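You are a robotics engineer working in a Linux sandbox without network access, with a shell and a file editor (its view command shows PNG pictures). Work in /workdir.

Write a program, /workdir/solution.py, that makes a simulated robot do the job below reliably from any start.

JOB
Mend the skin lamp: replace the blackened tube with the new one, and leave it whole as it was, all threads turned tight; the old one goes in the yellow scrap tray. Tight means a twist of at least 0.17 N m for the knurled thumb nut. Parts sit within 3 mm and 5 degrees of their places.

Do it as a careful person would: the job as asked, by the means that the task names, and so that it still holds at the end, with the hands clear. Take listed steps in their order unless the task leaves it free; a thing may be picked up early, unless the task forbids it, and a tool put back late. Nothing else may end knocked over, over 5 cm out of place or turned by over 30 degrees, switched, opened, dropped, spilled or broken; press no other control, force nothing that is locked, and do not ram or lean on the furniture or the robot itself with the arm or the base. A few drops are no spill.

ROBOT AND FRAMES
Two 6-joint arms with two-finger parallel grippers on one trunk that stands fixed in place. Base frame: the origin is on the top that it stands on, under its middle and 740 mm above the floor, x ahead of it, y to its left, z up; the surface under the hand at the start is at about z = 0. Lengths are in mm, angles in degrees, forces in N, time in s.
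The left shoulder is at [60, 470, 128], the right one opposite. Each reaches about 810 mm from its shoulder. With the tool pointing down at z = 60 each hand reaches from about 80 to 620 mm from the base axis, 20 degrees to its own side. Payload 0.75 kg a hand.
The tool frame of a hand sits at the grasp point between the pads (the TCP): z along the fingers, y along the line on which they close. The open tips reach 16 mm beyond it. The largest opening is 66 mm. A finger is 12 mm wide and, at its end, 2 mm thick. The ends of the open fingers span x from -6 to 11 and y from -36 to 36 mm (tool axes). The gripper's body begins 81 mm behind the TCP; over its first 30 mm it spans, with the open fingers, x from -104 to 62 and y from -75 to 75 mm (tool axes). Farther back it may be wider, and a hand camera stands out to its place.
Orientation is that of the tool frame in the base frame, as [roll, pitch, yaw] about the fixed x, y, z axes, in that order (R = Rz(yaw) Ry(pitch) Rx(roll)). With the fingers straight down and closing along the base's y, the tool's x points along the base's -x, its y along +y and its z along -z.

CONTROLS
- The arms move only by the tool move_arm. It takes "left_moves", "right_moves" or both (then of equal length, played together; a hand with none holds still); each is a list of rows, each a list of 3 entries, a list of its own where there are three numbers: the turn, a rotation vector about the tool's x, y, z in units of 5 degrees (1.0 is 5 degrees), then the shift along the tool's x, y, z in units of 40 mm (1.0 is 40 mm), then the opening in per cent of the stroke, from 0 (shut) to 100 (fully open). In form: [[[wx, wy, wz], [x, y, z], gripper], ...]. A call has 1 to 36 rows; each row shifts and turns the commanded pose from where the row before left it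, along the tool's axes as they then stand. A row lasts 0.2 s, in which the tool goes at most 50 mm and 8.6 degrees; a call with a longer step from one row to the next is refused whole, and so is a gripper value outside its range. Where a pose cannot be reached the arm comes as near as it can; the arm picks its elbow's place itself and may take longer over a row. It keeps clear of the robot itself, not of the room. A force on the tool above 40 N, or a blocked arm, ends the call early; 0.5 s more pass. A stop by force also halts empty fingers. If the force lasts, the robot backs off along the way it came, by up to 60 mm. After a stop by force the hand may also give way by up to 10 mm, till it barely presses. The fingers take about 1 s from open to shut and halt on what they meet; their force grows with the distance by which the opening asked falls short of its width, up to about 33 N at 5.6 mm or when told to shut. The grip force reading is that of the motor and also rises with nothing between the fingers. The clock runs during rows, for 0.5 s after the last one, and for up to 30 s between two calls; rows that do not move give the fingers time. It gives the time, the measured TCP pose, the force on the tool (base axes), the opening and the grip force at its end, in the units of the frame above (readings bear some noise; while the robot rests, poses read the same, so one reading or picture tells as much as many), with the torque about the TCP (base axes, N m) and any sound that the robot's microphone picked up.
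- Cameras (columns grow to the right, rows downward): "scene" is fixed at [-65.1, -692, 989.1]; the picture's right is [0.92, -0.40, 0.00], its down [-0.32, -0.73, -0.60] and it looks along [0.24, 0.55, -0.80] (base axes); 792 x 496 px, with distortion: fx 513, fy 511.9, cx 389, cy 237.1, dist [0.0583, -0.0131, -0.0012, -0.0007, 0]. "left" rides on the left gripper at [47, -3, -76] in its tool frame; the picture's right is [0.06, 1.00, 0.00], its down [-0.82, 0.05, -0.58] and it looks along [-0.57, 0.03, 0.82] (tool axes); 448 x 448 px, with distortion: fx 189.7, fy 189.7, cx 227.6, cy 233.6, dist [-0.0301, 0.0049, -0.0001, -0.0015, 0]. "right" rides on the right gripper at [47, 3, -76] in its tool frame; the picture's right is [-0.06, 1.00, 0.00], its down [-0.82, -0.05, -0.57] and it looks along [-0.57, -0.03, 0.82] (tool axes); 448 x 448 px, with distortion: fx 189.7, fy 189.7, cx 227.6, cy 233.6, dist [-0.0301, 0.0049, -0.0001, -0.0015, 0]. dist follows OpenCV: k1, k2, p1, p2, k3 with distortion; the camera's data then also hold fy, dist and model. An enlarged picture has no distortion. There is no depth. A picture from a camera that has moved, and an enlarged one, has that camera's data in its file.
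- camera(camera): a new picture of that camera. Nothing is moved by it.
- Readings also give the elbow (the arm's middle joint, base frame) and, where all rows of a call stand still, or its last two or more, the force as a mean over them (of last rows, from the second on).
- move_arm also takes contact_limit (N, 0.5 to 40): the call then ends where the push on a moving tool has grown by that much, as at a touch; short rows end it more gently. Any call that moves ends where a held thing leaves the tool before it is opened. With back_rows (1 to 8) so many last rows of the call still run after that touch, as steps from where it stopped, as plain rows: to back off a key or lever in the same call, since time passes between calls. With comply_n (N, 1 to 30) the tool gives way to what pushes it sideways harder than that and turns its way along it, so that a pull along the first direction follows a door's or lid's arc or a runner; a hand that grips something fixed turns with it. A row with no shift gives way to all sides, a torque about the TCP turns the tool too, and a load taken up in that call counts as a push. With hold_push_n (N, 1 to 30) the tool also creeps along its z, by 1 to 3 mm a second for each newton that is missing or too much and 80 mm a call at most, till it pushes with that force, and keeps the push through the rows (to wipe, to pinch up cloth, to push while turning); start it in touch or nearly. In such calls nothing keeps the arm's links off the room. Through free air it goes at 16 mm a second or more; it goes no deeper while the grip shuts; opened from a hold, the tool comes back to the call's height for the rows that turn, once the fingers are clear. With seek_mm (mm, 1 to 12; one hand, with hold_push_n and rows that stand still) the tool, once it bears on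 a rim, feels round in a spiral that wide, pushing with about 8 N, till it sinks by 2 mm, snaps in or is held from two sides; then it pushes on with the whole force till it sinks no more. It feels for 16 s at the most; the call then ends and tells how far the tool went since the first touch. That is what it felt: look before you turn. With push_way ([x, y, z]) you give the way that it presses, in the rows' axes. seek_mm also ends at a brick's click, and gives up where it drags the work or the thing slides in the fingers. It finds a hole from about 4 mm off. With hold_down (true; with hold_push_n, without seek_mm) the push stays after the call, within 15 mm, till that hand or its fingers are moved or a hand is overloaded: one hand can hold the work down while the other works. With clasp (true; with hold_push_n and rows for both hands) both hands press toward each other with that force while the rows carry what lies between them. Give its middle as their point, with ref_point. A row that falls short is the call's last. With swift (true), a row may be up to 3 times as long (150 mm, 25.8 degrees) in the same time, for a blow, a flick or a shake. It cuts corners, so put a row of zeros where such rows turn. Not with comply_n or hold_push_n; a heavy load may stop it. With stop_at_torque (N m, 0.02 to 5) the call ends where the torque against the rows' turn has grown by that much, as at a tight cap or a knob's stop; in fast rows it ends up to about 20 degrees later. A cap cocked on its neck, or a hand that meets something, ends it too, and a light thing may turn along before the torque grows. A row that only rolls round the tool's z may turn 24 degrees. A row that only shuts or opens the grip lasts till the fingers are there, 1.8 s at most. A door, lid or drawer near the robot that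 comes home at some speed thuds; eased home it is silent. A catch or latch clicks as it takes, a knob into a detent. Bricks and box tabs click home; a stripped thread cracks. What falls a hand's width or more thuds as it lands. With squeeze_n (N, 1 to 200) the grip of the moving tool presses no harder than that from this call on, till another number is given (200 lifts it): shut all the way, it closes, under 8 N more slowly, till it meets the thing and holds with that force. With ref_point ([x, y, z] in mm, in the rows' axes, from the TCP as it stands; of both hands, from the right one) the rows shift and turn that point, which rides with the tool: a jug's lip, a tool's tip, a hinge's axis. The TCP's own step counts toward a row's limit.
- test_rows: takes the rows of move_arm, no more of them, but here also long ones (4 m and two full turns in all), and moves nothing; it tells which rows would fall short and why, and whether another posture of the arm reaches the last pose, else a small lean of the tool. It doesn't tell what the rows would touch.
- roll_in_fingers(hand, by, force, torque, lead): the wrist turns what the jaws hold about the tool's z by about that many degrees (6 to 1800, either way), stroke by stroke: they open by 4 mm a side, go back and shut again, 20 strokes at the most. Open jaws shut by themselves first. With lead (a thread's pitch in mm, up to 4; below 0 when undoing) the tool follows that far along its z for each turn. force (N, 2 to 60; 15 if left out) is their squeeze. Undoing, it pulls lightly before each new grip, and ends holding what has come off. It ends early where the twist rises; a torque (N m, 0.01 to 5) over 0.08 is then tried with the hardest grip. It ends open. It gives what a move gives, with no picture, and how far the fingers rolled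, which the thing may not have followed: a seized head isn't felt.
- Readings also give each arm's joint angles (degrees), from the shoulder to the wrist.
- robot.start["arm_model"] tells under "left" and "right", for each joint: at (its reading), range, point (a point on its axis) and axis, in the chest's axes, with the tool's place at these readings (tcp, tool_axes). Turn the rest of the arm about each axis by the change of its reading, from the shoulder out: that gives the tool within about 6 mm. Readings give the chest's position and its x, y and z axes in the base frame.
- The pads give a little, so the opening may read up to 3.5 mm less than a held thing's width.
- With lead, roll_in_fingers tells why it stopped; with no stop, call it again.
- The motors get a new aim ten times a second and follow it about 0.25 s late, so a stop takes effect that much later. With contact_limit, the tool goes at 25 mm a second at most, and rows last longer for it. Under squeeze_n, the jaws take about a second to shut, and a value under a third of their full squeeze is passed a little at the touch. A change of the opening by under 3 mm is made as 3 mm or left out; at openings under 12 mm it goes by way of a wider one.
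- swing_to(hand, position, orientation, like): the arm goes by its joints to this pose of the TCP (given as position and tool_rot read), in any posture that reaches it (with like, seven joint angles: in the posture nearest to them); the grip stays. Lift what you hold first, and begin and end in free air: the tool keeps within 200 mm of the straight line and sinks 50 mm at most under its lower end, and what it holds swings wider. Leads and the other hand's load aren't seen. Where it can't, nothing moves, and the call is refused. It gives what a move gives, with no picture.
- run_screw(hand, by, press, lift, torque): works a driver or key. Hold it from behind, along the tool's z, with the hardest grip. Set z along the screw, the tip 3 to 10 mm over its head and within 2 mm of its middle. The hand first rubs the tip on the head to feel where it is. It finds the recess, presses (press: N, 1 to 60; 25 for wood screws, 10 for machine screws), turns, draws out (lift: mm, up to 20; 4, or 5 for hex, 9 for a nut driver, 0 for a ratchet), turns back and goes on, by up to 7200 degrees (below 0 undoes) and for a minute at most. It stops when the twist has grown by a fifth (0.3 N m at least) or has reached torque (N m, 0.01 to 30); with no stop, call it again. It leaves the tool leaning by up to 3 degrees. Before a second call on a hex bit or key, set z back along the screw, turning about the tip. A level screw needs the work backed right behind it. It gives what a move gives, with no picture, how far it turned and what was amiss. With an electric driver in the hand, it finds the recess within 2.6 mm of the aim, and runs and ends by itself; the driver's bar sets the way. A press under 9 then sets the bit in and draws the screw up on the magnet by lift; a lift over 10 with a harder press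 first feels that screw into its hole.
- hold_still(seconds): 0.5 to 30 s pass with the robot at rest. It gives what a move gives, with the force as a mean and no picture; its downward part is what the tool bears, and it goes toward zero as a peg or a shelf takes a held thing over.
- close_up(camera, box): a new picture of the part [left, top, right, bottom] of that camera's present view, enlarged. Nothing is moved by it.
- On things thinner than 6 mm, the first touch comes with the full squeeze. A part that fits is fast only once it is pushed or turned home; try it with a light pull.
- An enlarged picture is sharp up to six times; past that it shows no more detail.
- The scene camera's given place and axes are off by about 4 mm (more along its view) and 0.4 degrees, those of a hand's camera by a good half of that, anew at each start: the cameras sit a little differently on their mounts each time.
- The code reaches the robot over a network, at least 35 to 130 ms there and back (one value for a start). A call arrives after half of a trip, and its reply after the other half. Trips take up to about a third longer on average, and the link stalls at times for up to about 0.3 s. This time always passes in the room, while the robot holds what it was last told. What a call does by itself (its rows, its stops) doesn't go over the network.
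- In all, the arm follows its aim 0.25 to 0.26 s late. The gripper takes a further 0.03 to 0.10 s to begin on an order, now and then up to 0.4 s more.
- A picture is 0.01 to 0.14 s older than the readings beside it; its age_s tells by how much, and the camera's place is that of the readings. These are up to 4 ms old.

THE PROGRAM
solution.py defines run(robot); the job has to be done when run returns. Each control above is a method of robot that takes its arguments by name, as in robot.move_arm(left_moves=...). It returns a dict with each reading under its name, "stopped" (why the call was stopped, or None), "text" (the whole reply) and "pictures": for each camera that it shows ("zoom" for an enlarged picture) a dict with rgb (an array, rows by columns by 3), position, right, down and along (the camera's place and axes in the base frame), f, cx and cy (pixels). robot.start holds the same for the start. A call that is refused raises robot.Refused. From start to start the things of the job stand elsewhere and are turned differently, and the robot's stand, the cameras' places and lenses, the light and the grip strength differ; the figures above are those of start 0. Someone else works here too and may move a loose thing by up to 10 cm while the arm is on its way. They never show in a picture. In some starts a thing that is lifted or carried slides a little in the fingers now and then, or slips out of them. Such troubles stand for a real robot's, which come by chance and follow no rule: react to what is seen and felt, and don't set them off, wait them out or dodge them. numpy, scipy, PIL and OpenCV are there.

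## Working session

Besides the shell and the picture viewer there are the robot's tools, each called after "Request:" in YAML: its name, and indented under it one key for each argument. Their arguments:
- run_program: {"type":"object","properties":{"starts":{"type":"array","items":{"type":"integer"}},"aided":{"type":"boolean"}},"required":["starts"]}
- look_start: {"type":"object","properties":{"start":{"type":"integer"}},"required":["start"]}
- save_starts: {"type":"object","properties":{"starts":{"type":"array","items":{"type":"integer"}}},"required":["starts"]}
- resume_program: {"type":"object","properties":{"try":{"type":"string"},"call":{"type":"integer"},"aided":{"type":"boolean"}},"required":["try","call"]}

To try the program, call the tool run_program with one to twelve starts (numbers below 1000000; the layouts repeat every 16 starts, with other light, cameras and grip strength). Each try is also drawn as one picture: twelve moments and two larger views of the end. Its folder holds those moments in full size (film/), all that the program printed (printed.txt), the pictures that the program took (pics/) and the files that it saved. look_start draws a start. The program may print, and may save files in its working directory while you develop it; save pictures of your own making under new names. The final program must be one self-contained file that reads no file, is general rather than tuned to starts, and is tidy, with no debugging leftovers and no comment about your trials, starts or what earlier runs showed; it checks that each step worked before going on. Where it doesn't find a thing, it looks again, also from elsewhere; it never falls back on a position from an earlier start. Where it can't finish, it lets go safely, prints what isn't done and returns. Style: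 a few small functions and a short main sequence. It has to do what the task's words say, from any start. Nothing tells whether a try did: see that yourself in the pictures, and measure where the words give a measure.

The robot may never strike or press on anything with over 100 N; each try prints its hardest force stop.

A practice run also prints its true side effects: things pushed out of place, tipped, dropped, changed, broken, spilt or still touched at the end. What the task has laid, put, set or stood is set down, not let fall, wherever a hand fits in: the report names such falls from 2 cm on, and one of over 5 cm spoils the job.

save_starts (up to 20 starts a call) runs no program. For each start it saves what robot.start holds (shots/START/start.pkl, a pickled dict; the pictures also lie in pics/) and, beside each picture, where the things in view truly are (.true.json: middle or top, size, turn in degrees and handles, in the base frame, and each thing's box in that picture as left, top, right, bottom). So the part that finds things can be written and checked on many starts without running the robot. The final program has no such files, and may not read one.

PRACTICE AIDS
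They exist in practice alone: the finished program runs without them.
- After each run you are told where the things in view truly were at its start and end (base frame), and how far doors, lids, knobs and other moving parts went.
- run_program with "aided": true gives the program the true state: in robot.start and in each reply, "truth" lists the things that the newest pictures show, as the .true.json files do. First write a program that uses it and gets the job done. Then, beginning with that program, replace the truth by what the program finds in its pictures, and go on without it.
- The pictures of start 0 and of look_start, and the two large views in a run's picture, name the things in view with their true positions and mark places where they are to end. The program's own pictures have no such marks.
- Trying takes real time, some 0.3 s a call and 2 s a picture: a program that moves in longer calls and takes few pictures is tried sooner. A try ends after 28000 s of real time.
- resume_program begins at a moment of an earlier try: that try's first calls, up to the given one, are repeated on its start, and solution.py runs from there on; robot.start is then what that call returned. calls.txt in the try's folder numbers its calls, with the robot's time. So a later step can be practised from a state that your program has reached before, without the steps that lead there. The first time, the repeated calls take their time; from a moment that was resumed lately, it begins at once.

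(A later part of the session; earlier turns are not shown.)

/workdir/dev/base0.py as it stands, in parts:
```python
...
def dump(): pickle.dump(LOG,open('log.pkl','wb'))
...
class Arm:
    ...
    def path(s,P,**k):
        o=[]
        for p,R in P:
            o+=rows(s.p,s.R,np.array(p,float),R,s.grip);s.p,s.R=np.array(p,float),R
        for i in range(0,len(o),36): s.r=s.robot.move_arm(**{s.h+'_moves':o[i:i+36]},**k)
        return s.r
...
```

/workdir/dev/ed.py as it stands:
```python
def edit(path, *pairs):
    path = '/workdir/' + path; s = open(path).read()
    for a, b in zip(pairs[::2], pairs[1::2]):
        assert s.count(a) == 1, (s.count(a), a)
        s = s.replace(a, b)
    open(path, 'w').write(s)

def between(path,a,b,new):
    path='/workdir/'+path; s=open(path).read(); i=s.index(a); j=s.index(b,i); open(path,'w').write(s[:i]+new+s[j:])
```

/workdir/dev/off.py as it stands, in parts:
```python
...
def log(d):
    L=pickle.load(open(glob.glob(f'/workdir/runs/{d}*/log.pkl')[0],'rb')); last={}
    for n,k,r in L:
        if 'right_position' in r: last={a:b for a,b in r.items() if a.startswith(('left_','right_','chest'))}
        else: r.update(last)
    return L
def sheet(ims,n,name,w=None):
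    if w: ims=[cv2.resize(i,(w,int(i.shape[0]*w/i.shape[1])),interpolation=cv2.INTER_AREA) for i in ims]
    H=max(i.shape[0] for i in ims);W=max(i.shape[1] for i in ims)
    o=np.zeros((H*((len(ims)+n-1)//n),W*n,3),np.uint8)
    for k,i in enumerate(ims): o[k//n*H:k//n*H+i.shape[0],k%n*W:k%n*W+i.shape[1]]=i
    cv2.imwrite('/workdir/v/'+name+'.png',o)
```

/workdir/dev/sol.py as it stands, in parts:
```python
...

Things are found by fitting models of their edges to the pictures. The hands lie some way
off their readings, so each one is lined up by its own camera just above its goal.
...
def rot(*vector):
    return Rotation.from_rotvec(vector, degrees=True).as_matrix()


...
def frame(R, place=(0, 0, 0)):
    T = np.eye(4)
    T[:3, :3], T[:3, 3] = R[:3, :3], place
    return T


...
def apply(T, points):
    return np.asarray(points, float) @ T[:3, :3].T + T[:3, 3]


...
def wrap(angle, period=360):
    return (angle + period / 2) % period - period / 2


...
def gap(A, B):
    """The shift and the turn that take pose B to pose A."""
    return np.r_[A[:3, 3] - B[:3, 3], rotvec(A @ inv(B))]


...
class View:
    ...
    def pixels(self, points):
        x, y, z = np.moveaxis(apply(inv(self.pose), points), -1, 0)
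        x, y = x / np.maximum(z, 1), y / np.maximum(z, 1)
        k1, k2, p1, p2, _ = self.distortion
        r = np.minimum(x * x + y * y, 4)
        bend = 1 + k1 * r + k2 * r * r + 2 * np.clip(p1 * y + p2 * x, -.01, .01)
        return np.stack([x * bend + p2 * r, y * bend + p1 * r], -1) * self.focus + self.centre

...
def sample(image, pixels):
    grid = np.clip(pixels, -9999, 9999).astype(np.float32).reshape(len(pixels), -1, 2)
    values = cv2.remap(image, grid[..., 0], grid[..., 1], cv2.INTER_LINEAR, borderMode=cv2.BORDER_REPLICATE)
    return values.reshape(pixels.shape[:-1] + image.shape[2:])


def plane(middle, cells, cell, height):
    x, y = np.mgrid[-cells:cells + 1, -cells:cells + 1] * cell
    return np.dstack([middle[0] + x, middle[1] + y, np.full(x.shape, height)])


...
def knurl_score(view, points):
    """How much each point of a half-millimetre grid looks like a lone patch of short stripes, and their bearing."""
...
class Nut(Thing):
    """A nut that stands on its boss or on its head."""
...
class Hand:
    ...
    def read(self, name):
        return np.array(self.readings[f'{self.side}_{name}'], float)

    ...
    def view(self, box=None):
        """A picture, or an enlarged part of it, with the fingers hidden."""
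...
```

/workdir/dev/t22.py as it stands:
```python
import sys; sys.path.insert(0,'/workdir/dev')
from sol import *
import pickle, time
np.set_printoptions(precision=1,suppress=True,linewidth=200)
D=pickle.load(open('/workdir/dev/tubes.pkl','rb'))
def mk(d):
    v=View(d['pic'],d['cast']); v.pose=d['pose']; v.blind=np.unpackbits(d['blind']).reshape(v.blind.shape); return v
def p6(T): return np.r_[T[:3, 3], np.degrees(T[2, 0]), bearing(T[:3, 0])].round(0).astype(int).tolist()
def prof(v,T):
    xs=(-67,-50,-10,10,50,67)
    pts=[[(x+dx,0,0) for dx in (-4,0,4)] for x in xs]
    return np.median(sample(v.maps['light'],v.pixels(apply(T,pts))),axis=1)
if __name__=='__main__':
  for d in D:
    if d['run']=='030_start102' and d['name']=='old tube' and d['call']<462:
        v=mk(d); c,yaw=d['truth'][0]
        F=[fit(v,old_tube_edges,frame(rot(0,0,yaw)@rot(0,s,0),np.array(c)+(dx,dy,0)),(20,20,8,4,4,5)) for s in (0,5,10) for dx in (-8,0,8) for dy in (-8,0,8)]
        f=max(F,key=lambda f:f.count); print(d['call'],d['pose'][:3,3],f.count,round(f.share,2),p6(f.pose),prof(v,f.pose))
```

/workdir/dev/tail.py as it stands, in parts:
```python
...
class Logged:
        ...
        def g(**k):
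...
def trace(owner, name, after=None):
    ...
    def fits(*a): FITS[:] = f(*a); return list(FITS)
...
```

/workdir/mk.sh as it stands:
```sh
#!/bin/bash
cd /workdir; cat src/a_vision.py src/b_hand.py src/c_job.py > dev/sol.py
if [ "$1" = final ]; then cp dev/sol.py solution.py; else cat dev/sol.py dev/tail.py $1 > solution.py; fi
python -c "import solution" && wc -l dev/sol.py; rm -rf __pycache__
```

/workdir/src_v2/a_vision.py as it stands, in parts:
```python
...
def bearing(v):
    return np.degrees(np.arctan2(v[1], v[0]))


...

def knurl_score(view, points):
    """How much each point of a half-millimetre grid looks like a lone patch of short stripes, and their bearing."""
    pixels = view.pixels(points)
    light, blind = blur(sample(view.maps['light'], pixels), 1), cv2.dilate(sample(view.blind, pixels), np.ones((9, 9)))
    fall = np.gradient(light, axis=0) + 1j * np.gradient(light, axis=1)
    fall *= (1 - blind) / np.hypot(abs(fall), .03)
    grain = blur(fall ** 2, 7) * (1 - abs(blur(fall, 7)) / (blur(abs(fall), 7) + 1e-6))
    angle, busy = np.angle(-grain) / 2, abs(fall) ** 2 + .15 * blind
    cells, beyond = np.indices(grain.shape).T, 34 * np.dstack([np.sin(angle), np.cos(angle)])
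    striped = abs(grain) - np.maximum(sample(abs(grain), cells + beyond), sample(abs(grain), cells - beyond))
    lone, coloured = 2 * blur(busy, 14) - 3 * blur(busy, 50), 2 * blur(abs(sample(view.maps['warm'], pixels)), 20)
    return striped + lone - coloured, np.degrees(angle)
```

Request:
run_program:
  starts: [33,41,52,53,55,100]
  aided: true

```text
start 33: the program ran to its end; ended at 858 s after 384 calls; force stops 0; side effects: none; picture: runs/033_start33/film.png
truly, at the start (base frame, mm): lamp front cover middle [134.0, -130.0, 43.0], turned -90.0 degrees; white tube middle [84.0, -130.0, 30.0], turned -90.0 degrees; new tube middle [304.0, -340.0, 8.0], turned -91.0 degrees; knurled thumb nut middle [134.0, -43.0, 53.0], turned -90.0 degrees; knurled thumb nut middle [134.0, -217.0, 53.0], turned -90.0 degrees; blackened tube middle [184.0, -130.0, 30.0], turned -90.0 degrees; yellow scrap tray top [254.0, 160.0, 4.0], turned -90.0 degrees; lens tissue box middle [559.0, 420.0, 25.0], turned -79.0 degrees; tube packing rest middle [254.0, -470.0, 10.0], turned -90.0 degrees; leaflet middle [442.0, -153.0, 133.0], turned -86.0 degrees; yellow scrap tray middle [254.0, 160.0, 14.0], turned -90.0 degrees; skin lamp body middle [134.0, -198.0, 28.0], turned -90.0 degrees; drying beads tub middle [559.0, 800.0, 45.0], turned -102.0 degrees
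truly, at the end (base frame, mm): lamp front cover middle [135.0, -133.0, 43.0], turned -90.0 degrees; white tube middle [85.0, -133.0, 30.0], turned -90.0 degrees; new tube middle [304.0, -340.0, 8.0], turned -91.0 degrees; knurled thumb nut middle [165.0, 5.0, 12.0], turned 77.0 degrees; knurled thumb nut middle [135.0, -220.0, 53.0], turned -90.0 degrees; blackened tube middle [185.0, -134.0, 30.0], turned -90.0 degrees; yellow scrap tray top [254.0, 160.0, 4.0], turned -90.0 degrees; tube packing rest middle [254.0, -470.0, 10.0], turned -90.0 degrees; lens tissue box middle [559.0, 420.0, 25.0], turned -79.0 degrees; leaflet middle [442.0, -153.0, 133.0], turned -86.0 degrees; yellow scrap tray middle [254.0, 160.0, 14.0], turned -90.0 degrees
drops ['nut']
take_off_nut: the nut slipped out of the fingers
take_off_nut: the nut isn't on its stud
take_off_nut: the lying nut isn't where it was
take_off_nut: the lying nut isn't where it was
take_off_nut: the lying nut isn't where it was
take_off_nut: the lying nut isn't where it was
take_off_nut: the lying nut isn't where it was
take_off_nut: the lying nut isn't where it was
take_off_nut: the lying nut isn't where it was
take_off_nut: the lying nut isn't where it was
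Not done: take_off_nut, take_off_nut, take_off_cover, pull_out_tube, scrap_tube, clear_hands, put_in_tube, sight_lamp, put_on_cover, run_down_nut, tighten_nut, run_down_nut, tighten_nut
calls 384 real 719

start 41: the program ran to its end; ended at 766 s after 344 calls; force stops 0; side effects: none; picture: runs/033_start41/film.png
truly, at the start (base frame, mm): lamp front cover middle [134.0, -130.0, 43.0], turned -90.0 degrees; white tube middle [84.0, -130.0, 30.0], turned -90.0 degrees; new tube middle [222.0, -646.0, 8.0], turned 46.0 degrees; knurled thumb nut middle [134.0, -43.0, 53.0], turned -90.0 degrees; knurled thumb nut middle [134.0, -217.0, 53.0], turned -90.0 degrees; blackened tube middle [184.0, -130.0, 30.0], turned -90.0 degrees; yellow scrap tray top [254.0, 160.0, 4.0], turned -90.0 degrees; tube packing rest middle [194.0, -511.0, 10.0], turned -110.0 degrees; lens tissue box middle [559.0, 420.0, 25.0], turned -79.0 degrees; leaflet middle [472.0, -217.0, 133.0], turned -81.0 degrees; skin lamp body middle [134.0, -197.0, 28.0], turned -90.0 degrees; yellow scrap tray middle [254.0, 160.0, 14.0], turned -90.0 degrees; drying beads tub middle [559.0, 800.0, 45.0], turned -102.0 degrees
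truly, at the end (base frame, mm): lamp front cover middle [135.0, -133.0, 43.0], turned -91.0 degrees; white tube middle [85.0, -133.0, 30.0], turned -91.0 degrees; new tube middle [222.0, -646.0, 8.0], turned 46.0 degrees; knurled thumb nut middle [380.0, -749.0, 8.0], turned -33.0 degrees; knurled thumb nut middle [134.0, -220.0, 53.0], turned -91.0 degrees; blackened tube middle [185.0, -134.0, 30.0], turned -91.0 degrees; yellow scrap tray top [254.0, 160.0, 4.0], turned -90.0 degrees; tube packing rest middle [194.0, -511.0, 10.0], turned -110.0 degrees; leaflet middle [472.0, -217.0, 133.0], turned -81.0 degrees; lens tissue box middle [559.0, 420.0, 25.0], turned -79.0 degrees; yellow scrap tray middle [254.0, 160.0, 14.0], turned -90.0 degrees; skin lamp body middle [135.0, -201.0, 28.0], turned -91.0 degrees
drops ['far']
take_off_nut: the nut slipped out of the fingers
take_off_nut: the nut isn't on its stud
take_off_nut: the left arm can't get there
take_off_nut: the lying nut isn't where it was
take_off_nut: the hand doesn't come to rest over the lying nut
take_off_nut: the right arm can't get there
take_off_nut: the right arm can't get there
take_off_nut: the right arm can't get there
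take_off_nut: the right arm can't get there
take_off_nut: the right arm can't get there
Not done: take_off_nut, take_off_nut, take_off_cover, pull_out_tube, scrap_tube, clear_hands, put_in_tube, sight_lamp, put_on_cover, run_down_nut, tighten_nut, run_down_nut, tighten_nut
calls 344 real 619

start 52: the program ran to its end; ended at 479 s after 241 calls; force stops 0; side effects: none; picture: runs/033_start52/film.png
truly, at the start (base frame, mm): lamp front cover middle [134.0, -130.0, 43.0], turned -90.0 degrees; white tube middle [84.0, -130.0, 30.0], turned -90.0 degrees; new tube middle [296.0, -231.0, 8.0], turned -109.0 degrees; knurled thumb nut middle [134.0, -43.0, 53.0], turned -90.0 degrees; knurled thumb nut middle [134.0, -217.0, 53.0], turned -90.0 degrees; blackened tube middle [184.0, -130.0, 30.0], turned -90.0 degrees; yellow scrap tray top [254.0, 160.0, 4.0], turned -90.0 degrees; tube packing rest middle [254.0, -470.0, 10.0], turned -90.0 degrees; lens tissue box middle [559.0, 420.0, 25.0], turned -79.0 degrees; leaflet middle [474.0, -89.0, 133.0], turned -95.0 degrees; skin lamp body middle [134.0, -197.0, 28.0], turned -90.0 degrees; yellow scrap tray middle [254.0, 160.0, 14.0], turned -90.0 degrees; drying beads tub middle [559.0, 800.0, 45.0], turned -102.0 degrees
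truly, at the end (base frame, mm): lamp front cover middle [135.0, -134.0, 43.0], turned -91.0 degrees; white tube middle [85.0, -133.0, 30.0], turned -91.0 degrees; new tube middle [296.0, -231.0, 8.0], turned -109.0 degrees; knurled thumb nut middle [354.0, 63.0, 12.0], turned 133.0 degrees; knurled thumb nut middle [134.0, -221.0, 53.0], turned -90.0 degrees; blackened tube middle [185.0, -134.0, 30.0], turned -91.0 degrees; yellow scrap tray top [254.0, 160.0, 4.0], turned -90.0 degrees; skin lamp body middle [134.0, -201.0, 28.0], turned -91.0 degrees; tube packing rest middle [254.0, -470.0, 10.0], turned -90.0 degrees; leaflet middle [474.0, -89.0, 133.0], turned -95.0 degrees; lens tissue box middle [559.0, 420.0, 25.0], turned -79.0 degrees; yellow scrap tray middle [254.0, 160.0, 14.0], turned -90.0 degrees
drops ['nut', 'nut']
take_off_nut: the nut slipped out of the fingers
take_off_nut: the nut isn't on its stud
take_off_nut: the nut slipped out of the fingers
take_off_nut: the lying nut isn't where it was
take_off_nut: the right arm can't get there
take_off_nut: the right arm can't get there
take_off_nut: the right arm can't get there
take_off_nut: the right arm can't get there
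take_off_nut: the right arm can't get there
take_off_nut: the right arm can't get there
clear_hands: the right arm can't get there
clear_hands: the right arm can't get there
clear_hands: the right arm can't get there
clear_hands: the right arm can't get there
clear_hands: the right arm can't get there
clear_hands: the right arm can't get there
clear_hands: the right arm can't get there
clear_hands: the right arm can't get there
clear_hands: the right arm can't get there
clear_hands: the right arm can't get there
Not done: take_off_nut, take_off_nut, take_off_cover, pull_out_tube, scrap_tube, clear_hands, put_in_tube, sight_lamp, put_on_cover, run_down_nut, tighten_nut, run_down_nut, tighten_nut
calls 241 real 415

start 53: the program ran to its end; ended at 802 s after 376 calls; force stops 0; side effects: none; picture: runs/033_start53/film.png
truly, at the start (base frame, mm): lamp front cover middle [134.0, -130.0, 43.0], turned -90.0 degrees; white tube middle [84.0, -130.0, 30.0], turned -90.0 degrees; new tube middle [265.0, -341.0, 8.0], turned 86.0 degrees; knurled thumb nut middle [134.0, -43.0, 53.0], turned -90.0 degrees; knurled thumb nut middle [134.0, -217.0, 53.0], turned -90.0 degrees; blackened tube middle [184.0, -130.0, 30.0], turned -90.0 degrees; yellow scrap tray top [254.0, 160.0, 4.0], turned -90.0 degrees; lens tissue box middle [559.0, 420.0, 25.0], turned -79.0 degrees; leaflet middle [452.0, -223.0, 133.0], turned -102.0 degrees; tube packing rest middle [219.0, -477.0, 10.0], turned -98.0 degrees; yellow scrap tray middle [254.0, 160.0, 14.0], turned -90.0 degrees; drying beads tub middle [559.0, 800.0, 45.0], turned -102.0 degrees
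truly, at the end (base frame, mm): lamp front cover middle [135.0, -134.0, 43.0], turned -90.0 degrees; white tube middle [85.0, -134.0, 30.0], turned -90.0 degrees; new tube middle [265.0, -341.0, 8.0], turned 86.0 degrees; knurled thumb nut middle [306.0, -735.0, 12.0], turned 39.0 degrees; knurled thumb nut middle [134.0, -221.0, 53.0], turned -90.0 degrees; blackened tube middle [185.0, -134.0, 30.0], turned -90.0 degrees; tube packing rest middle [219.0, -477.0, 10.0], turned -98.0 degrees; leaflet middle [452.0, -223.0, 133.0], turned -102.0 degrees; lens tissue box middle [559.0, 420.0, 25.0], turned -79.0 degrees; yellow scrap tray middle [254.0, 160.0, 14.0], turned -90.0 degrees
drops ['nut', 'old tube']
take_off_nut: the nut slipped out of the fingers
take_off_nut: the nut isn't on its stud
take_off_nut: the lying nut isn't where it was
take_off_nut: the lying nut isn't where it was
take_off_nut: the hand doesn't come to rest over the lying nut
take_off_nut: the lying nut isn't where it was
take_off_nut: the hand doesn't come to rest over the lying nut
take_off_nut: the hand doesn't come to rest over the lying nut
take_off_nut: the right arm can't get there
take_off_nut: the right arm can't get there
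clear_hands: the right arm can't get there
clear_hands: the right arm can't get there
clear_hands: the right arm can't get there
Not done: take_off_nut, take_off_nut, take_off_cover, pull_out_tube, scrap_tube, clear_hands, put_in_tube, sight_lamp, put_on_cover, run_down_nut, tighten_nut, run_down_nut, tighten_nut
calls 376 real 585

start 55: the program ran to its end; ended at 954 s after 396 calls; force stops 0; side effects: none; picture: runs/033_start55/film.png
truly, at the start (base frame, mm): lamp front cover middle [134.0, -130.0, 43.0], turned -90.0 degrees; white tube middle [84.0, -130.0, 30.0], turned -90.0 degrees; new tube middle [298.0, -407.0, 12.0], turned -154.0 degrees; knurled thumb nut middle [134.0, -43.0, 53.0], turned -90.0 degrees; knurled thumb nut middle [134.0, -217.0, 53.0], turned -90.0 degrees; blackened tube middle [184.0, -130.0, 30.0], turned -90.0 degrees; yellow scrap tray top [254.0, 160.0, 4.0], turned -90.0 degrees; lens tissue box middle [559.0, 420.0, 25.0], turned -79.0 degrees; tube packing rest middle [315.0, -374.0, 10.0], turned -93.0 degrees; yellow scrap tray middle [254.0, 160.0, 14.0], turned -90.0 degrees; drying beads tub middle [559.0, 800.0, 45.0], turned -102.0 degrees
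truly, at the end (base frame, mm): lamp front cover middle [134.0, -145.0, 43.0], turned -89.0 degrees; white tube middle [84.0, -146.0, 30.0], turned -89.0 degrees; new tube middle [298.0, -407.0, 12.0], turned -154.0 degrees; knurled thumb nut middle [70.0, -1.0, 8.0], turned -111.0 degrees; knurled thumb nut middle [136.0, -232.0, 53.0], turned -89.0 degrees; blackened tube middle [184.0, -144.0, 30.0], turned -89.0 degrees; yellow scrap tray top [254.0, 160.0, 4.0], turned -90.0 degrees; tube packing rest middle [315.0, -374.0, 10.0], turned -93.0 degrees; lens tissue box middle [559.0, 420.0, 25.0], turned -79.0 degrees; yellow scrap tray middle [254.0, 160.0, 14.0], turned -90.0 degrees
drops ['nut', 'nut']
take_off_nut: the nut slipped out of the fingers
take_off_nut: the nut isn't on its stud
take_off_nut: the left arm can't get there
take_off_nut: the left arm can't get there
take_off_nut: something is in the way of the fingers
take_off_nut: something is in the way of the fingers
take_off_nut: the left arm can't get there
take_off_nut: the left arm can't get there
take_off_nut: the nut isn't where it was
take_off_nut: the left arm can't get there
Not done: take_off_nut, take_off_nut, take_off_cover, pull_out_tube, scrap_tube, clear_hands, put_in_tube, sight_lamp, put_on_cover, run_down_nut, tighten_nut, run_down_nut, tighten_nut
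calls 396 real 748

start 100: the program ran to its end; ended at 1207 s after 628 calls; force stops 0; side effects: none; picture: runs/033_start100/film.png
truly, at the start (base frame, mm): lamp front cover middle [134.0, -130.0, 43.0], turned -90.0 degrees; white tube middle [84.0, -130.0, 30.0], turned -90.0 degrees; new tube middle [296.0, -231.0, 8.0], turned -109.0 degrees; knurled thumb nut middle [134.0, -43.0, 53.0], turned -90.0 degrees; knurled thumb nut middle [134.0, -217.0, 53.0], turned -90.0 degrees; blackened tube middle [184.0, -130.0, 30.0], turned -90.0 degrees; yellow scrap tray top [254.0, 160.0, 4.0], turned -90.0 degrees; tube packing rest middle [254.0, -470.0, 10.0], turned -90.0 degrees; lens tissue box middle [559.0, 420.0, 25.0], turned -79.0 degrees; leaflet middle [474.0, -89.0, 133.0], turned -95.0 degrees; skin lamp body middle [134.0, -198.0, 28.0], turned -90.0 degrees; drying beads tub middle [559.0, 800.0, 45.0], turned -102.0 degrees; yellow scrap tray middle [254.0, 160.0, 14.0], turned -90.0 degrees
truly, at the end (base frame, mm): lamp front cover middle [134.0, -137.0, 43.0], turned -90.0 degrees; white tube middle [83.0, -138.0, 30.0], turned -90.0 degrees; new tube middle [183.0, -138.0, 30.0], turned -90.0 degrees; knurled thumb nut middle [133.0, -51.0, 53.0], turned -164.0 degrees; knurled thumb nut middle [133.0, -225.0, 53.0], turned -177.0 degrees; blackened tube middle [259.0, 164.0, 12.0], turned -89.0 degrees; yellow scrap tray top [249.0, 161.0, 4.0], turned -89.0 degrees; tube packing rest middle [254.0, -470.0, 10.0], turned -90.0 degrees; lens tissue box middle [559.0, 420.0, 25.0], turned -79.0 degrees; yellow scrap tray middle [249.0, 161.0, 14.0], turned -89.0 degrees
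drops ['far']
take_off_nut: the nut slipped out of the fingers
take_off_nut: the nut isn't on its stud
The lamp is mended.
calls 628 real 1109
```

```bash
cd /workdir && for s in 33 41 52 53; do echo == $s; grep -E "^  @[0-9]+ lying nut|^!!|DROP" runs/033_start$s/trace.txt | grep -v "170 None" | sed -E "s/\.0([],)])/\1/g; s/, /,/g; s/,?\(\[134,-22[01],53\],-9[01],0\)//; s/lying nut //; s/,-?0,-?0,/,/" | head -17 | cut -c1-110; done
```

```text
== 33
DROP nut
!! TROUBLE ('the nut slipped out of the fingers',) #83
!! TROUBLE ("the nut isn't on its stud",) #95
  @114 170 [399.1,-129,0,85.1] [(0,0.87),(0,0.53)] [([165,5,12],77,90),([135,-220,53],-90,0)]
  @123 170 [177.6,-11,0,78.4] [(1,1.2),(0,0.61)] [([165,5,12],77,90),([135,-220,53],-90,0)]
  @131 20 None [(0,0.83),(0,0.48)] [([165,5,12],77,90),([135,-220,53],-90,0)]
  @131 30 [165.6,7.5,0,-104.2] [(0,0.93),(0,0.65)] [([165,5,12],77,90),([135,-220,53],-90,0)]
  @133 20 None [(0,0.73),(0,0.68)] [([165,5,12],77,90),([135,-220,53],-90,0)]
  @133 30 [175.1,16,0,-71.5] [(0,0.74),(0,0.67)] [([165,5,12],77,90),([135,-220,53],-90,0)]
  @135 20 None [(0,0.57),(0,0.29)] [([165,5,12],77,90),([135,-220,53],-90,0)]
  @135 30 None [(0,0.58),(0,0.32)] [([165,5,12],77,90),([135,-220,53],-90,0)]
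  @135 20 [168.6,20.5,0,-28.1] [(0,0.57),(0,0.29)] [([165,5,12],77,90),([135,-220,53],-90,0)]
  @137 20 None [(0,0.49),(0,0.37)] [([165,5,12],77,90),([135,-220,53],-90,0)]
  @137 30 None [(0,0.45),(0,0.35)] [([165,5,12],77,90),([135,-220,53],-90,0)]
  @137 20 None [(0,0.49),(0,0.37)] [([165,5,12],77,90),([135,-220,53],-90,0)]
!! TROUBLE ("the isn't where it was",) #137
  @156 170 [398.6,-128.5,0,83.4] [(0,0.81),(0,0.49)] [([165,5,12],77,90),([135,-220,53],-90,0)]
== 41
DROP nut
!! TROUBLE ('the nut slipped out of the fingers',) #85
!! TROUBLE ("the nut isn't on its stud",) #99
!! TROUBLE ("the left arm can't get there",) #125
  @210 170 [268.2,-620.6,0,45.2] [(1,1.01),(0,0.73)] [([380,-749,8],-33,180)]
  @215 20 None [(0,0.5),(0,0.28)] [([380,-749,8],-33,180)]
  @215 30 None [(0,0.53),(0,0.32)] [([380,-749,8],-33,180)]
  @215 20 None [(0,0.5),(0,0.28)] [([380,-749,8],-33,180)]
!! TROUBLE ("the isn't where it was",) #215
  @233 170 [431.9,-350.4,0,99.2] [(0,0.77),(0,0.69)] [([380,-749,8],-33,180)]
  @262 170 [263.4,-595.9,0,57.6] [(0,0.65),(0,0.61)] [([380,-749,8],-33,180)]
  @268 20 None [(0,0.56),(0,0.38)] [([380,-749,8],-33,180)]
  @268 30 [267.9,-599.9,0,-122.2] [(0,0.58),(0,0.45)] [([380,-749,8],-33,180)]
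  @271 20 None [(0,0.59),(0,0.33)] [([380,-749,8],-33,180)]
  @271 30 [273.9,-595.4,0,-79.5] [(0,0.6),(0,0.35)] [([380,-749,8],-33,180)]
  @273 20 None [(0,0.53),(0,0.31)] [([380,-749,8],-33,180)]
  @273 30 None [(0,0.57),(0,0.33)] [([380,-749,8],-33,180)]
== 52
DROP nut
!! TROUBLE ('the nut slipped out of the fingers',) #87
!! TROUBLE ("the nut isn't on its stud",) #99
DROP nut
!! TROUBLE ('the nut slipped out of the fingers',) #129
  @177 170 [281.9,-285.9,0,61.3] [(0,0.59),(0,0.58)] [([354,63,12],133,90)]
  @183 20 None [(0,0.48),(0,0.4)] [([354,63,12],133,90)]
  @183 30 None [(0,0.51),(0,0.42)] [([354,63,12],133,90)]
  @183 20 [276.4,-302.4,0,45.9] [(0,0.48),(0,0.4)] [([354,63,12],133,90)]
  @185 20 None [(0,0.49),(0,0.31)] [([354,63,12],133,90)]
  @185 30 None [(0,0.51),(0,0.32)] [([354,63,12],133,90)]
  @185 20 [269.9,-299.4,0,5.8] [(0,0.49),(0,0.31)] [([354,63,12],133,90)]
  @187 20 None [(0,0.62),(0,0.39)] [([354,63,12],133,90)]
  @187 30 [265.4,-296.4,0,-6.6] [(0,0.64),(0,0.41)] [([354,63,12],133,90)]
  @190 20 None [(0,0.65),(0,0.38)] [([354,63,12],133,90)]
  @190 30 [262.4,-293.9,0,-39.9] [(0,0.65),(0,0.39)] [([354,63,12],133,90)]
  @192 20 None [(0,0.6),(0,0.34)] [([354,63,12],133,90)]
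== 53
DROP nut
!! TROUBLE ('the nut slipped out of the fingers',) #90
!! TROUBLE ("the nut isn't on its stud",) #102
  @112 170 [168.9,21.9,0,134.5] [(1,1.2),(0,0.37)] [([172,31,12],-134,90)]
  @119 20 None [(0,0.77),(0,0.29)] [([172,31,12],-134,90)]
  @119 30 [163.9,28.9,0,-43.1] [(0,0.77),(0,0.39)] [([172,31,12],-134,90)]
  @122 20 None [(0,0.52),(0,0.36)] [([172,31,12],-134,90)]
  @122 30 None [(0,0.52),(0,0.35)] [([172,31,12],-134,90)]
  @122 20 None [(0,0.52),(0,0.36)] [([172,31,12],-134,90)]
!! TROUBLE ("the isn't where it was",) #122
  @132 170 [169.4,23.4,0,134.2] [(1,1.24),(0,0.39)] [([172,31,12],-134,90)]
  @138 20 None [(0,0.57),(0,0.29)] [([172,31,12],-134,90)]
  @138 30 None [(0,0.58),(0,0.51)] [([172,31,12],-134,90)]
  @138 20 [163.4,30.4,0,-40.3] [(0,0.57),(0,0.29)] [([172,31,12],-134,90)]
  @141 20 None [(0,0.57),(0,0.4)] [([172,31,12],-134,90)]
  @141 30 None [(0,0.57),(0,0.38)] [([172,31,12],-134,90)]
  @141 20 [159.4,43.9,0,-48.4] [(0,0.57),(0,0.4)] [([172,31,12],-134,90)]
```

```bash
cd /workdir && python - <<'E'
import sys; sys.path.insert(0,'/workdir/dev')
from off import *
ims=[]
for r,idx in (('033_start33',(123,131,135)),('033_start53',(119,122)),('033_start41',(210,))):
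    L=log(r)
    for i in idx:
        im=list(L[i][2]['pictures'].values())[0]['rgb'][:,:,::-1]; im=(255*(im/255.)**.75).astype(np.uint8)[:330].copy(); cv2.putText(im,str(i),(5,20),0,.7,(0,0,255),2); ims.append(im)
sheet(ims,3,'a')
E
```

```text
(no output)
```

View /workdir/v/a.png

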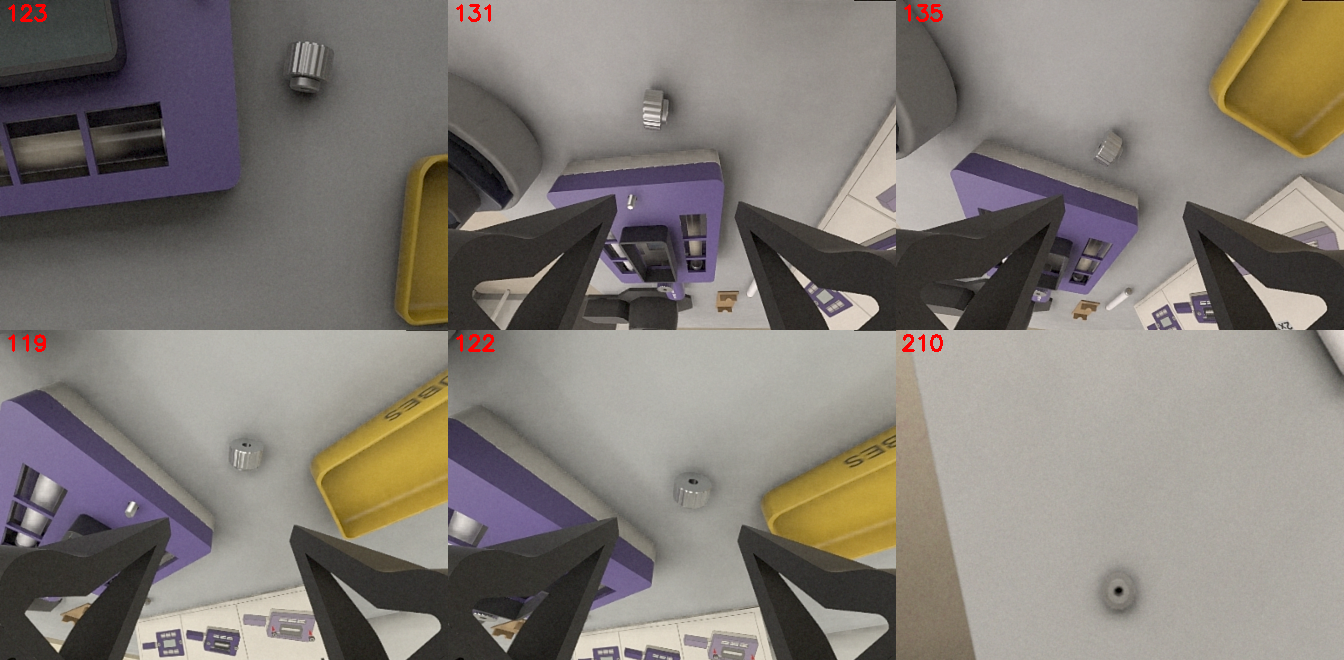

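```bash
cd /workdir && cat > dev/mknuts.py <<'E'
import sys; sys.path.insert(0,'/workdir/dev')
from sol import *
import pickle,glob,os
D=[]
for r in sorted(glob.glob('/workdir/runs/02[3-7]_*')+glob.glob('/workdir/runs/03[03-9]_*')):
    if not os.path.exists(r+'/views.pkl'): continue
    tr=open(r+'/trace.txt').read()
    if 'find_nut' not in tr: continue
    V=pickle.load(open(r+'/views.pkl','rb')); L=pickle.load(open(r+'/log.pkl','rb')); seen=set()
    if 'truth' not in L[0][2] or len(V[0])<7: continue
    casts={}
    for side in ('left','right'):
        im=L[0][2]['pictures'][side]['rgb'][:200,:250].astype(float); casts[side]=np.median((im[...,1]-im[...,2])/(im[...,1]+im[...,2]+12))
    for v in V[::-1]:
        if 'nut' in v[1] and v[0] not in seen and (f'@{v[0]} {v[1]} 20 ' in tr or f'@{v[0]} {v[1]} 170 ' in tr):
            seen.add(v[0]); n,k,rep=L[v[0]]; side=k['camera']
            t=[(o['centre'],o['yaw'],o.get('tilt')) for o in rep.get('truth') or [] if 'nut' in o['name'] and 'centre' in o and o['centre'][2]<30]
            D.append(dict(run=r[14:17]+'_'+r[23:],call=v[0],name=v[1],pic=list(rep['pictures'].values())[0],far=f'@{v[0]} {v[1]} 170 ' in tr,pose=v[3],guess=v[4],res=v[5],blind=v[6],truth=t,cast=casts[side],side=side))
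# thin out repeats
keep=[]
for d in D[::-1]:
    if not any(e['run']==d['run'] and str(e['truth'])==str(d['truth']) and norm(gap(e['pose'],d['pose']))<7 for e in keep): keep.append(d)
pickle.dump(keep,open('/workdir/dev/nuts.pkl','wb'))
from collections import Counter
print(Counter((d['far'],d['name'],tuple(round(t[2]/90) for t in d['truth'])) for d in keep))
E
python dev/mknuts.py; cat > dev/t27.py <<'E'
from t22 import *
from off import sheet
N=pickle.load(open('/workdir/dev/nuts.pkl','rb'))
def crop(d,v,c,half=24,size=96):
    px=v.pixels(np.array([c],float))[0]; s=half*v.focus[0]/apply(inv(v.pose),c)[2]
    k=size/2/s; M=np.array([[k,0,size/2-k*px[0]],[0,k,size/2-k*px[1]]])
    im=cv2.warpAffine(d['pic']['rgb'][:,:,::-1],M,(size,size),flags=cv2.INTER_CUBIC); im=np.clip(im*(150/max(np.median(im),20)),0,255).astype(np.uint8)
    return im,M
if __name__=='__main__':
    ims=[]
    for i,d in enumerate(N):
        for c,yaw,tilt in d['truth']:
            if not d['far'] and 45<tilt<135 and d['name']=='lying nut':
                im,M=crop(d,mk(d),c); cv2.putText(im,str(i),(2,10),0,.35,(0,0,255),1); ims.append(im)
    print(len(ims)); sheet(ims[::max(1,len(ims)//70)][:84],14,'a')
E
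cd dev; python t27.py
```

```text
Counter({(False, 'nut', (0,)): 132, (False, 'lying nut', (1,)): 84, (False, 'nut', (0, 0)): 54, (True, 'lying nut', (1,)): 46, (False, 'nut', (2,)): 44, (True, 'lying nut', ()): 42, (True, 'nut', (0,)): 34, (True, 'lying nut', (0,)): 25, (True, 'lying nut', (2,)): 23, (False, 'lying nut', (0,)): 23, (False, 'lying nut', ()): 23, (True, 'nut', (2,)): 20, (False, 'nut', ()): 19, (False, 'lying nut', (2,)): 10, (True, 'lying nut', (1, 0)): 10, (False, 'nut', (0, 1)): 10, (False, 'lying nut', (1, 0)): 9, (True, 'nut', ()): 8, (False, 'nut', (1,)): 5, (False, 'nut', (1, 0)): 4, (True, 'lying nut', (0, 1)): 3, (True, 'nut', (0, 1)): 3, (True, 'nut', (1,)): 3, (True, 'nut', (0, 0)): 2, (False, 'lying nut', (0, 1)): 2, (True, 'nut', (1, 0)): 1})
95
```

View /workdir/v/a.png

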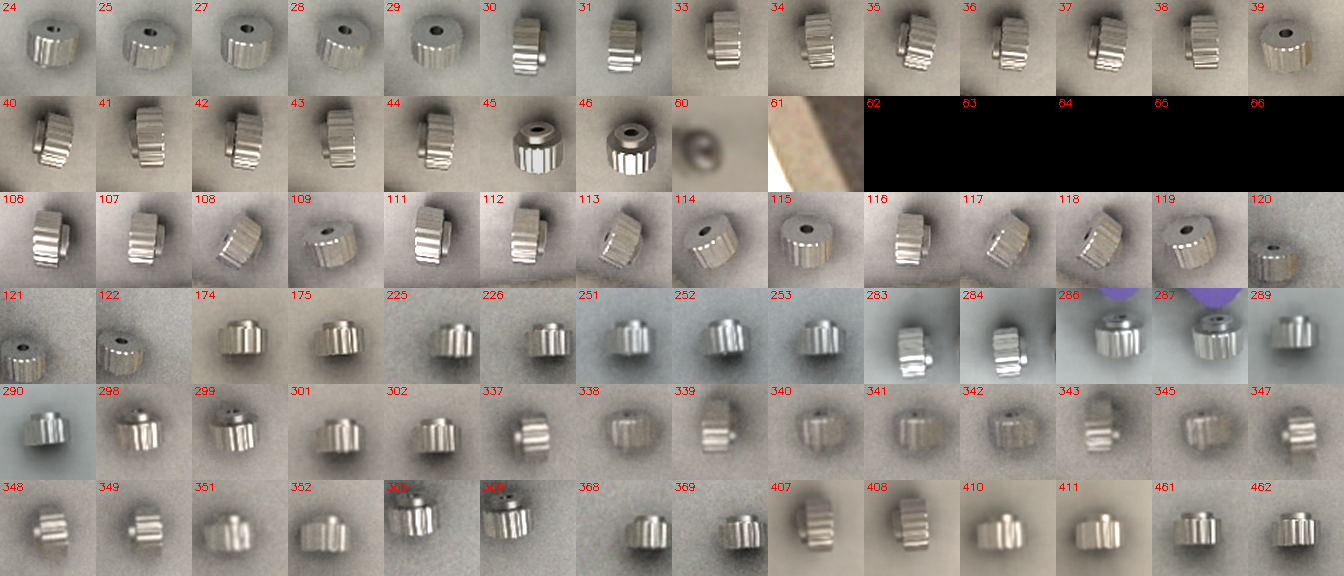

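```bash
cd /workdir && cat > dev/t28.py <<'E'
from t27 import *
from multiprocessing import Pool
cv2.setNumThreads(0)
def job(a):
    i,(c,yaw,tilt)=a; d=N[i]; v=mk(d)
    if sample(v.blind,v.pixels(np.array([c],float)))[0] or apply(inv(v.pose),c)[2]<20: return
    nut=Nut(); g=frame(rot(0,0,90),(c[0]+3,c[1]-2,0))
    if not d['far'] and norm(d['guess'][:2,3]-c[:2])>40: return
    F=list(nut.fits(v,g,35 if d['far'] else 20,0)); f=max(F,key=lambda f:f.count) if F else None
    im,M=crop(d,v,c,36 if d['far'] else 24); cv2.putText(im,f"{i}{'F' if d['far'] else ''} {f.count if f else '-'}",(2,10),0,.35,(0,0,255),1)
    return (f.count if f else 0),d['far'],tilt,im
with Pool(2) as p: R=[r for r in p.map(job,[(i,t) for i,d in enumerate(N) for t in d['truth'] if not 45<t[2]<135]) if r]
for far in (0,1):
  for up in (0,1): x=[r[0] for r in R if r[1]==far and (r[2]>90)==up]; print(far,up,len(x),np.percentile(x,[0,5,10,25,50]))
sheet([r[3] for r in sorted(R,key=lambda r:r[0])[:42]],14,'a')
E
cd dev; OMP_NUM_THREADS=1 python t28.py
```

```text
0 0 196 [26. 41. 43. 51. 60.]
0 1 43 [ 0.  39.1 41.2 44.5 47. ]
1 0 44 [ 0.   15.65 40.   55.   64.5 ]
1 1 23 [ 0.  33.7 40.8 47.5 51. ]
```

View /workdir/v/a.png

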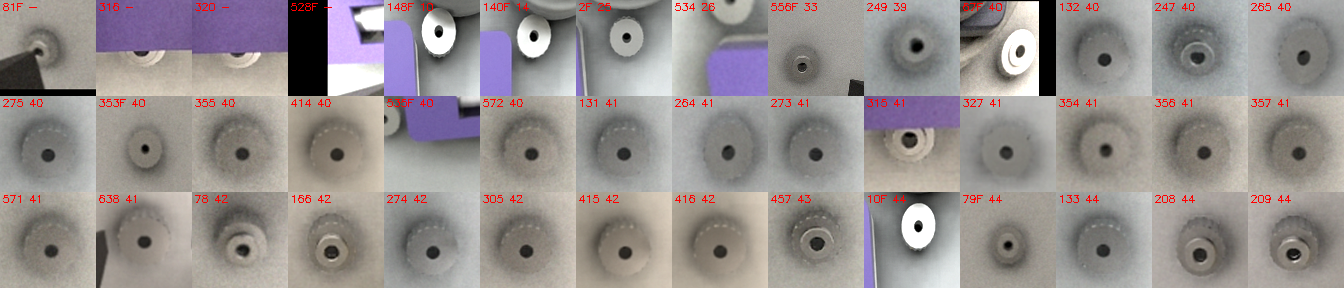

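```bash
cd /workdir && cat > dev/t29.py <<'E'
from t27 import *
from multiprocessing import Pool
cv2.setNumThreads(0)
def lone_score(view, points, a=1.2,b=3,n=.012,s1=14,s2=34,k=1.3):
    pixels = view.pixels(points)
    light, blind = sample(view.maps['light'], pixels), cv2.dilate(sample(view.blind, pixels), np.ones((9, 9)))
    detail = (blur(light, a) - blur(light, b)) ** 2
    busy = np.where(blind, .15, detail / (detail + n ** 2))
    return blur(busy, s1) - k * blur(busy, s2)
def job(a):
    i,t=a; d=N[i]; v=mk(d)
    c=np.array(t[0] if t else d['guess'][:3,3]+12*Z,float)
    pts=plane(c,110,.5,14); S=lone_score(v,pts)[50:-50,50:-50]; pts=pts[50:-50,50:-50]
    b=np.unravel_index(S.argmax(),S.shape)
    im,M=crop(d,v,pts[b]); cv2.circle(im,(48,48),2,(0,255,0),-1); cv2.putText(im,f"{i} {S[b]:.2f}",(2,10),0,.35,(0,0,255),1)
    return S[b],bool(t),im
J=[]
for i,d in enumerate(N):
    if not d['far'] and d['name']=='lying nut':
        near=[t for t in d['truth'] if norm(d['guess'][:2,3]-t[0][:2])<45]
        if not near: J.append((i,None))
        elif 45<near[0][2]<135: J.append((i,near[0]))
if __name__=='__main__':
    with Pool(2) as p: R=p.map(job,J)
    T=sorted([r for r in R if r[1]],key=lambda r:r[0]); F=sorted([r for r in R if not r[1]],key=lambda r:-r[0]); print(len(T),len(F))
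    sheet([r[2] for r in T[:28]+T[28::2][:28]+F[:28:2]],14,'a')
E
cd dev; OMP_NUM_THREADS=1 python t29.py
```

```text
83 52
```

View /workdir/v/a.png

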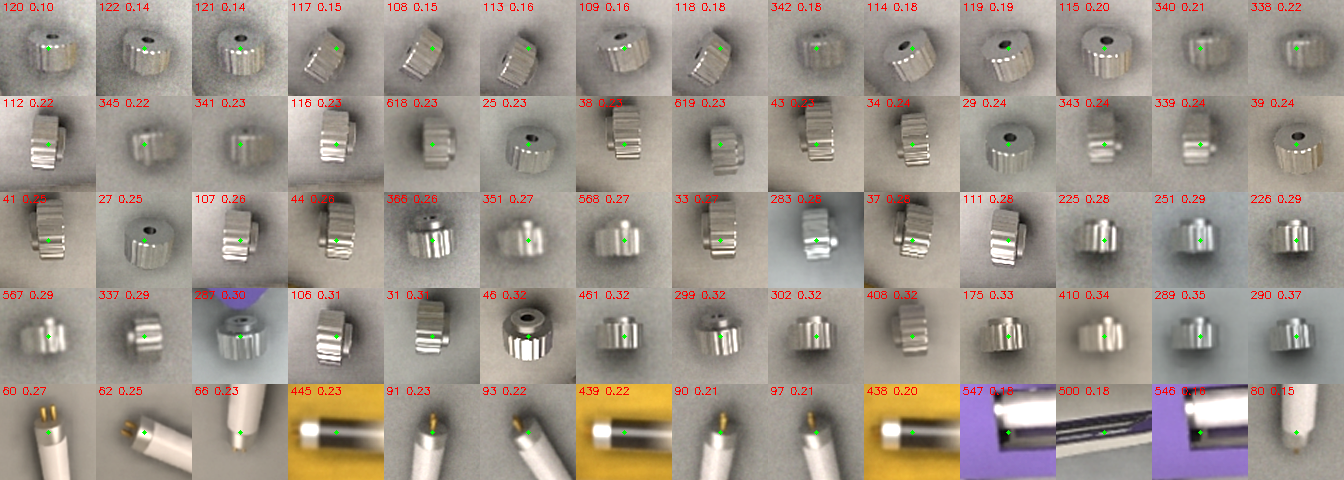

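```bash
cd /workdir && python - <<'E'
import sys; sys.path.insert(0,'dev')
from ed import *
between('dev/t29.py','def lone_score','def job','''def lone_score(view, points):
    pixels = view.pixels(points)
    light, blind = sample(view.maps['light'], pixels), cv2.dilate(sample(view.blind, pixels), np.ones((9, 9)))
    detail = blur((blur(light, 1.2) - blur(light, 3)) ** 2, 3) ** 2
    busy = np.where(blind, .15, detail / (detail + 60 * np.percentile(detail, 30) + 1e-9))
    return blur(busy, 18) - 1.2 * blur(busy, 34)
''')
E
cd dev; OMP_NUM_THREADS=1 python t29.py
```

```text
83 52
```

View /workdir/v/a.png

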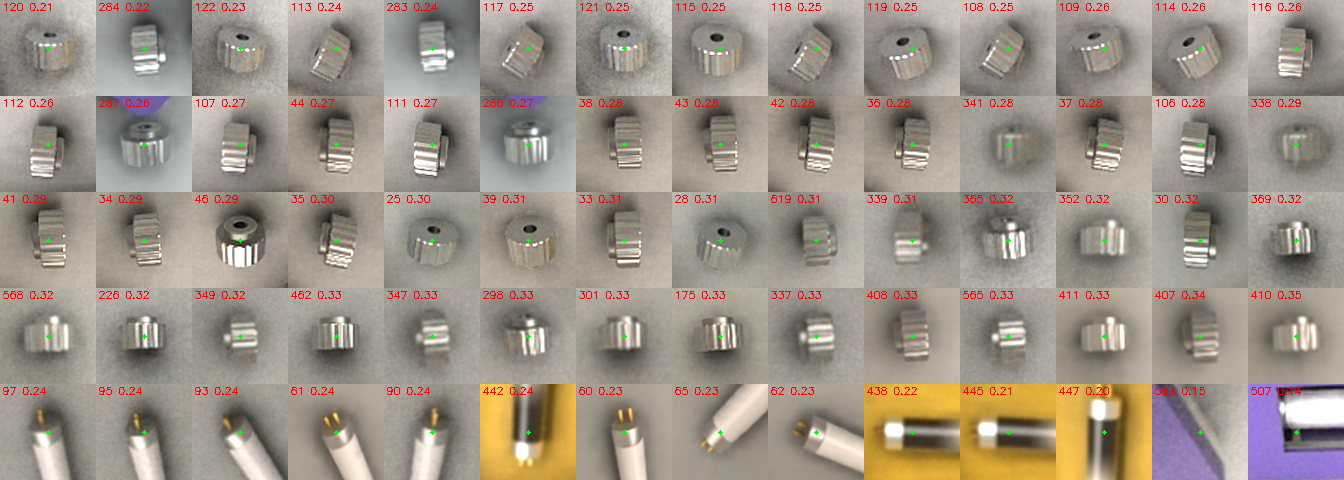

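```bash
cd /workdir && cat > dev/t30.py <<'E'
from t29 import *
def job(i):
    d=N[i]; v=mk(d); pts=plane(d['guess'][:3,3],380,.5,14)
    S=lone_score(v,pts); K,A=knurl_score(v,pts); col=blur(abs(sample(v.maps['warm'], v.pixels(pts))), 20)
    S,K,A,col,pts=(g[40:-40,40:-40] for g in (S,K,A,col,pts)); S=S-col; out=[]; free=np.ones(S.shape,bool)
    def add(mask,kind,key,yaw=None):
        b=np.unravel_index(np.where(mask,key,-9).argmax(),S.shape); k=K[norm(pts-pts[b],axis=2)<8].max()
        im,M=crop(d,v,pts[b],30); cv2.circle(im,(48,48),1,(0,255,0),-1); cv2.putText(im,f"{i} {S[b]:.2f} {k:.2f}",(2,10),0,.35,(0,0,255),1)
        if yaw is not None: cv2.putText(im,f"{wrap(A[b]-yaw,90):.0f}",(2,90),0,.35,(0,0,255),1)
        out.append((S[b],kind,im,k))
    for c,yaw,tilt in d['truth']:
        m=norm(pts[...,:2]-c[:2],axis=2)<32; free&=~m
        if 45<tilt<135 and m.sum()>9000 and not sample(v.blind,v.pixels(np.array([c],float)))[0]: add(m,1,S,yaw)
    add(free,0,S); return out
with Pool(2) as p: R=sum(p.map(job,[i for i,d in enumerate(N) if d['far'] and d['name']=='lying nut']),[])
T=sorted([r for r in R if r[1]],key=lambda r:r[0]); F=sorted([r for r in R if not r[1]],key=lambda r:-r[0]); print(len(T),len(F))
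sheet([r[2] for r in T[:42]+F[:42]],14,'a')
E
cd dev; time OMP_NUM_THREADS=1 python t30.py
```

```text
28 149
real	1m53.995s
user	3m20.688s
sys	0m5.198s
```

View /workdir/v/a.png

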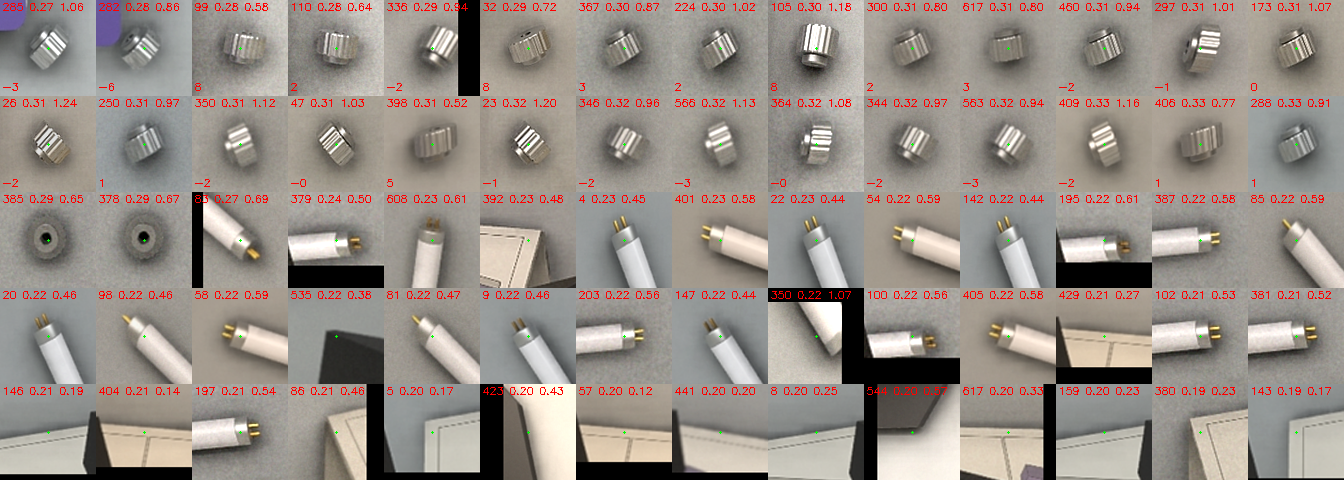

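```bash
cd /workdir && python - <<'E'
import sys; sys.path.insert(0,'dev')
from ed import *
s=open('src/a_vision.py').read(); s=s[:s.index('def knurl_score')]+'''def knurl_score(view, points):
    """How much each point of a half-millimetre grid looks like a lone grey patch of stripes, and their bearing."""
    light, warm, blind = (sample(image, view.pixels(points)) for image in (*map(view.maps.get, ('light', 'warm')), view.blind))
    blind, smooth = cv2.dilate(blind, np.ones((9, 9))), blur(light, 1.2)
    detail = blur((smooth - blur(light, 3)) ** 2, 3) ** 2
    busy = np.where(blind, .25, detail / (detail + 60 * np.percentile(detail, 30) + 1e-9))
    fall = np.gradient(smooth, axis=0) + 1j * np.gradient(smooth, axis=1)
    fall *= (1 - blind) / np.hypot(abs(fall), .02)
    grain = blur(fall ** 2, 7) * (1 - abs(blur(fall, 7)) / (blur(abs(fall), 7) + 1e-6))
    lone, striped = blur(busy - abs(warm), 18) - 1.2 * blur(busy, 34), cv2.dilate(abs(grain), np.ones((25, 25)))
    return lone + .2 * striped, np.degrees(np.angle(-grain)) / 2
'''; open('src/a_vision.py','w').write(s)
edit('dev/t30.py','S=lone_score(v,pts); K,A=knurl_score(v,pts);','K,A=knurl_score(v,pts); S=K;','S=S-col;','',' {k:.2f}',' x{pts[b][0]:.0f}','T[:42]+F[:42]','T[:14]+F[:42]')
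E
./mk.sh; cd dev; time OMP_NUM_THREADS=1 python t30.py
```

```text
1118 dev/sol.py
28 149
real	1m19.429s
user	2m18.479s
sys	0m6.637s
```

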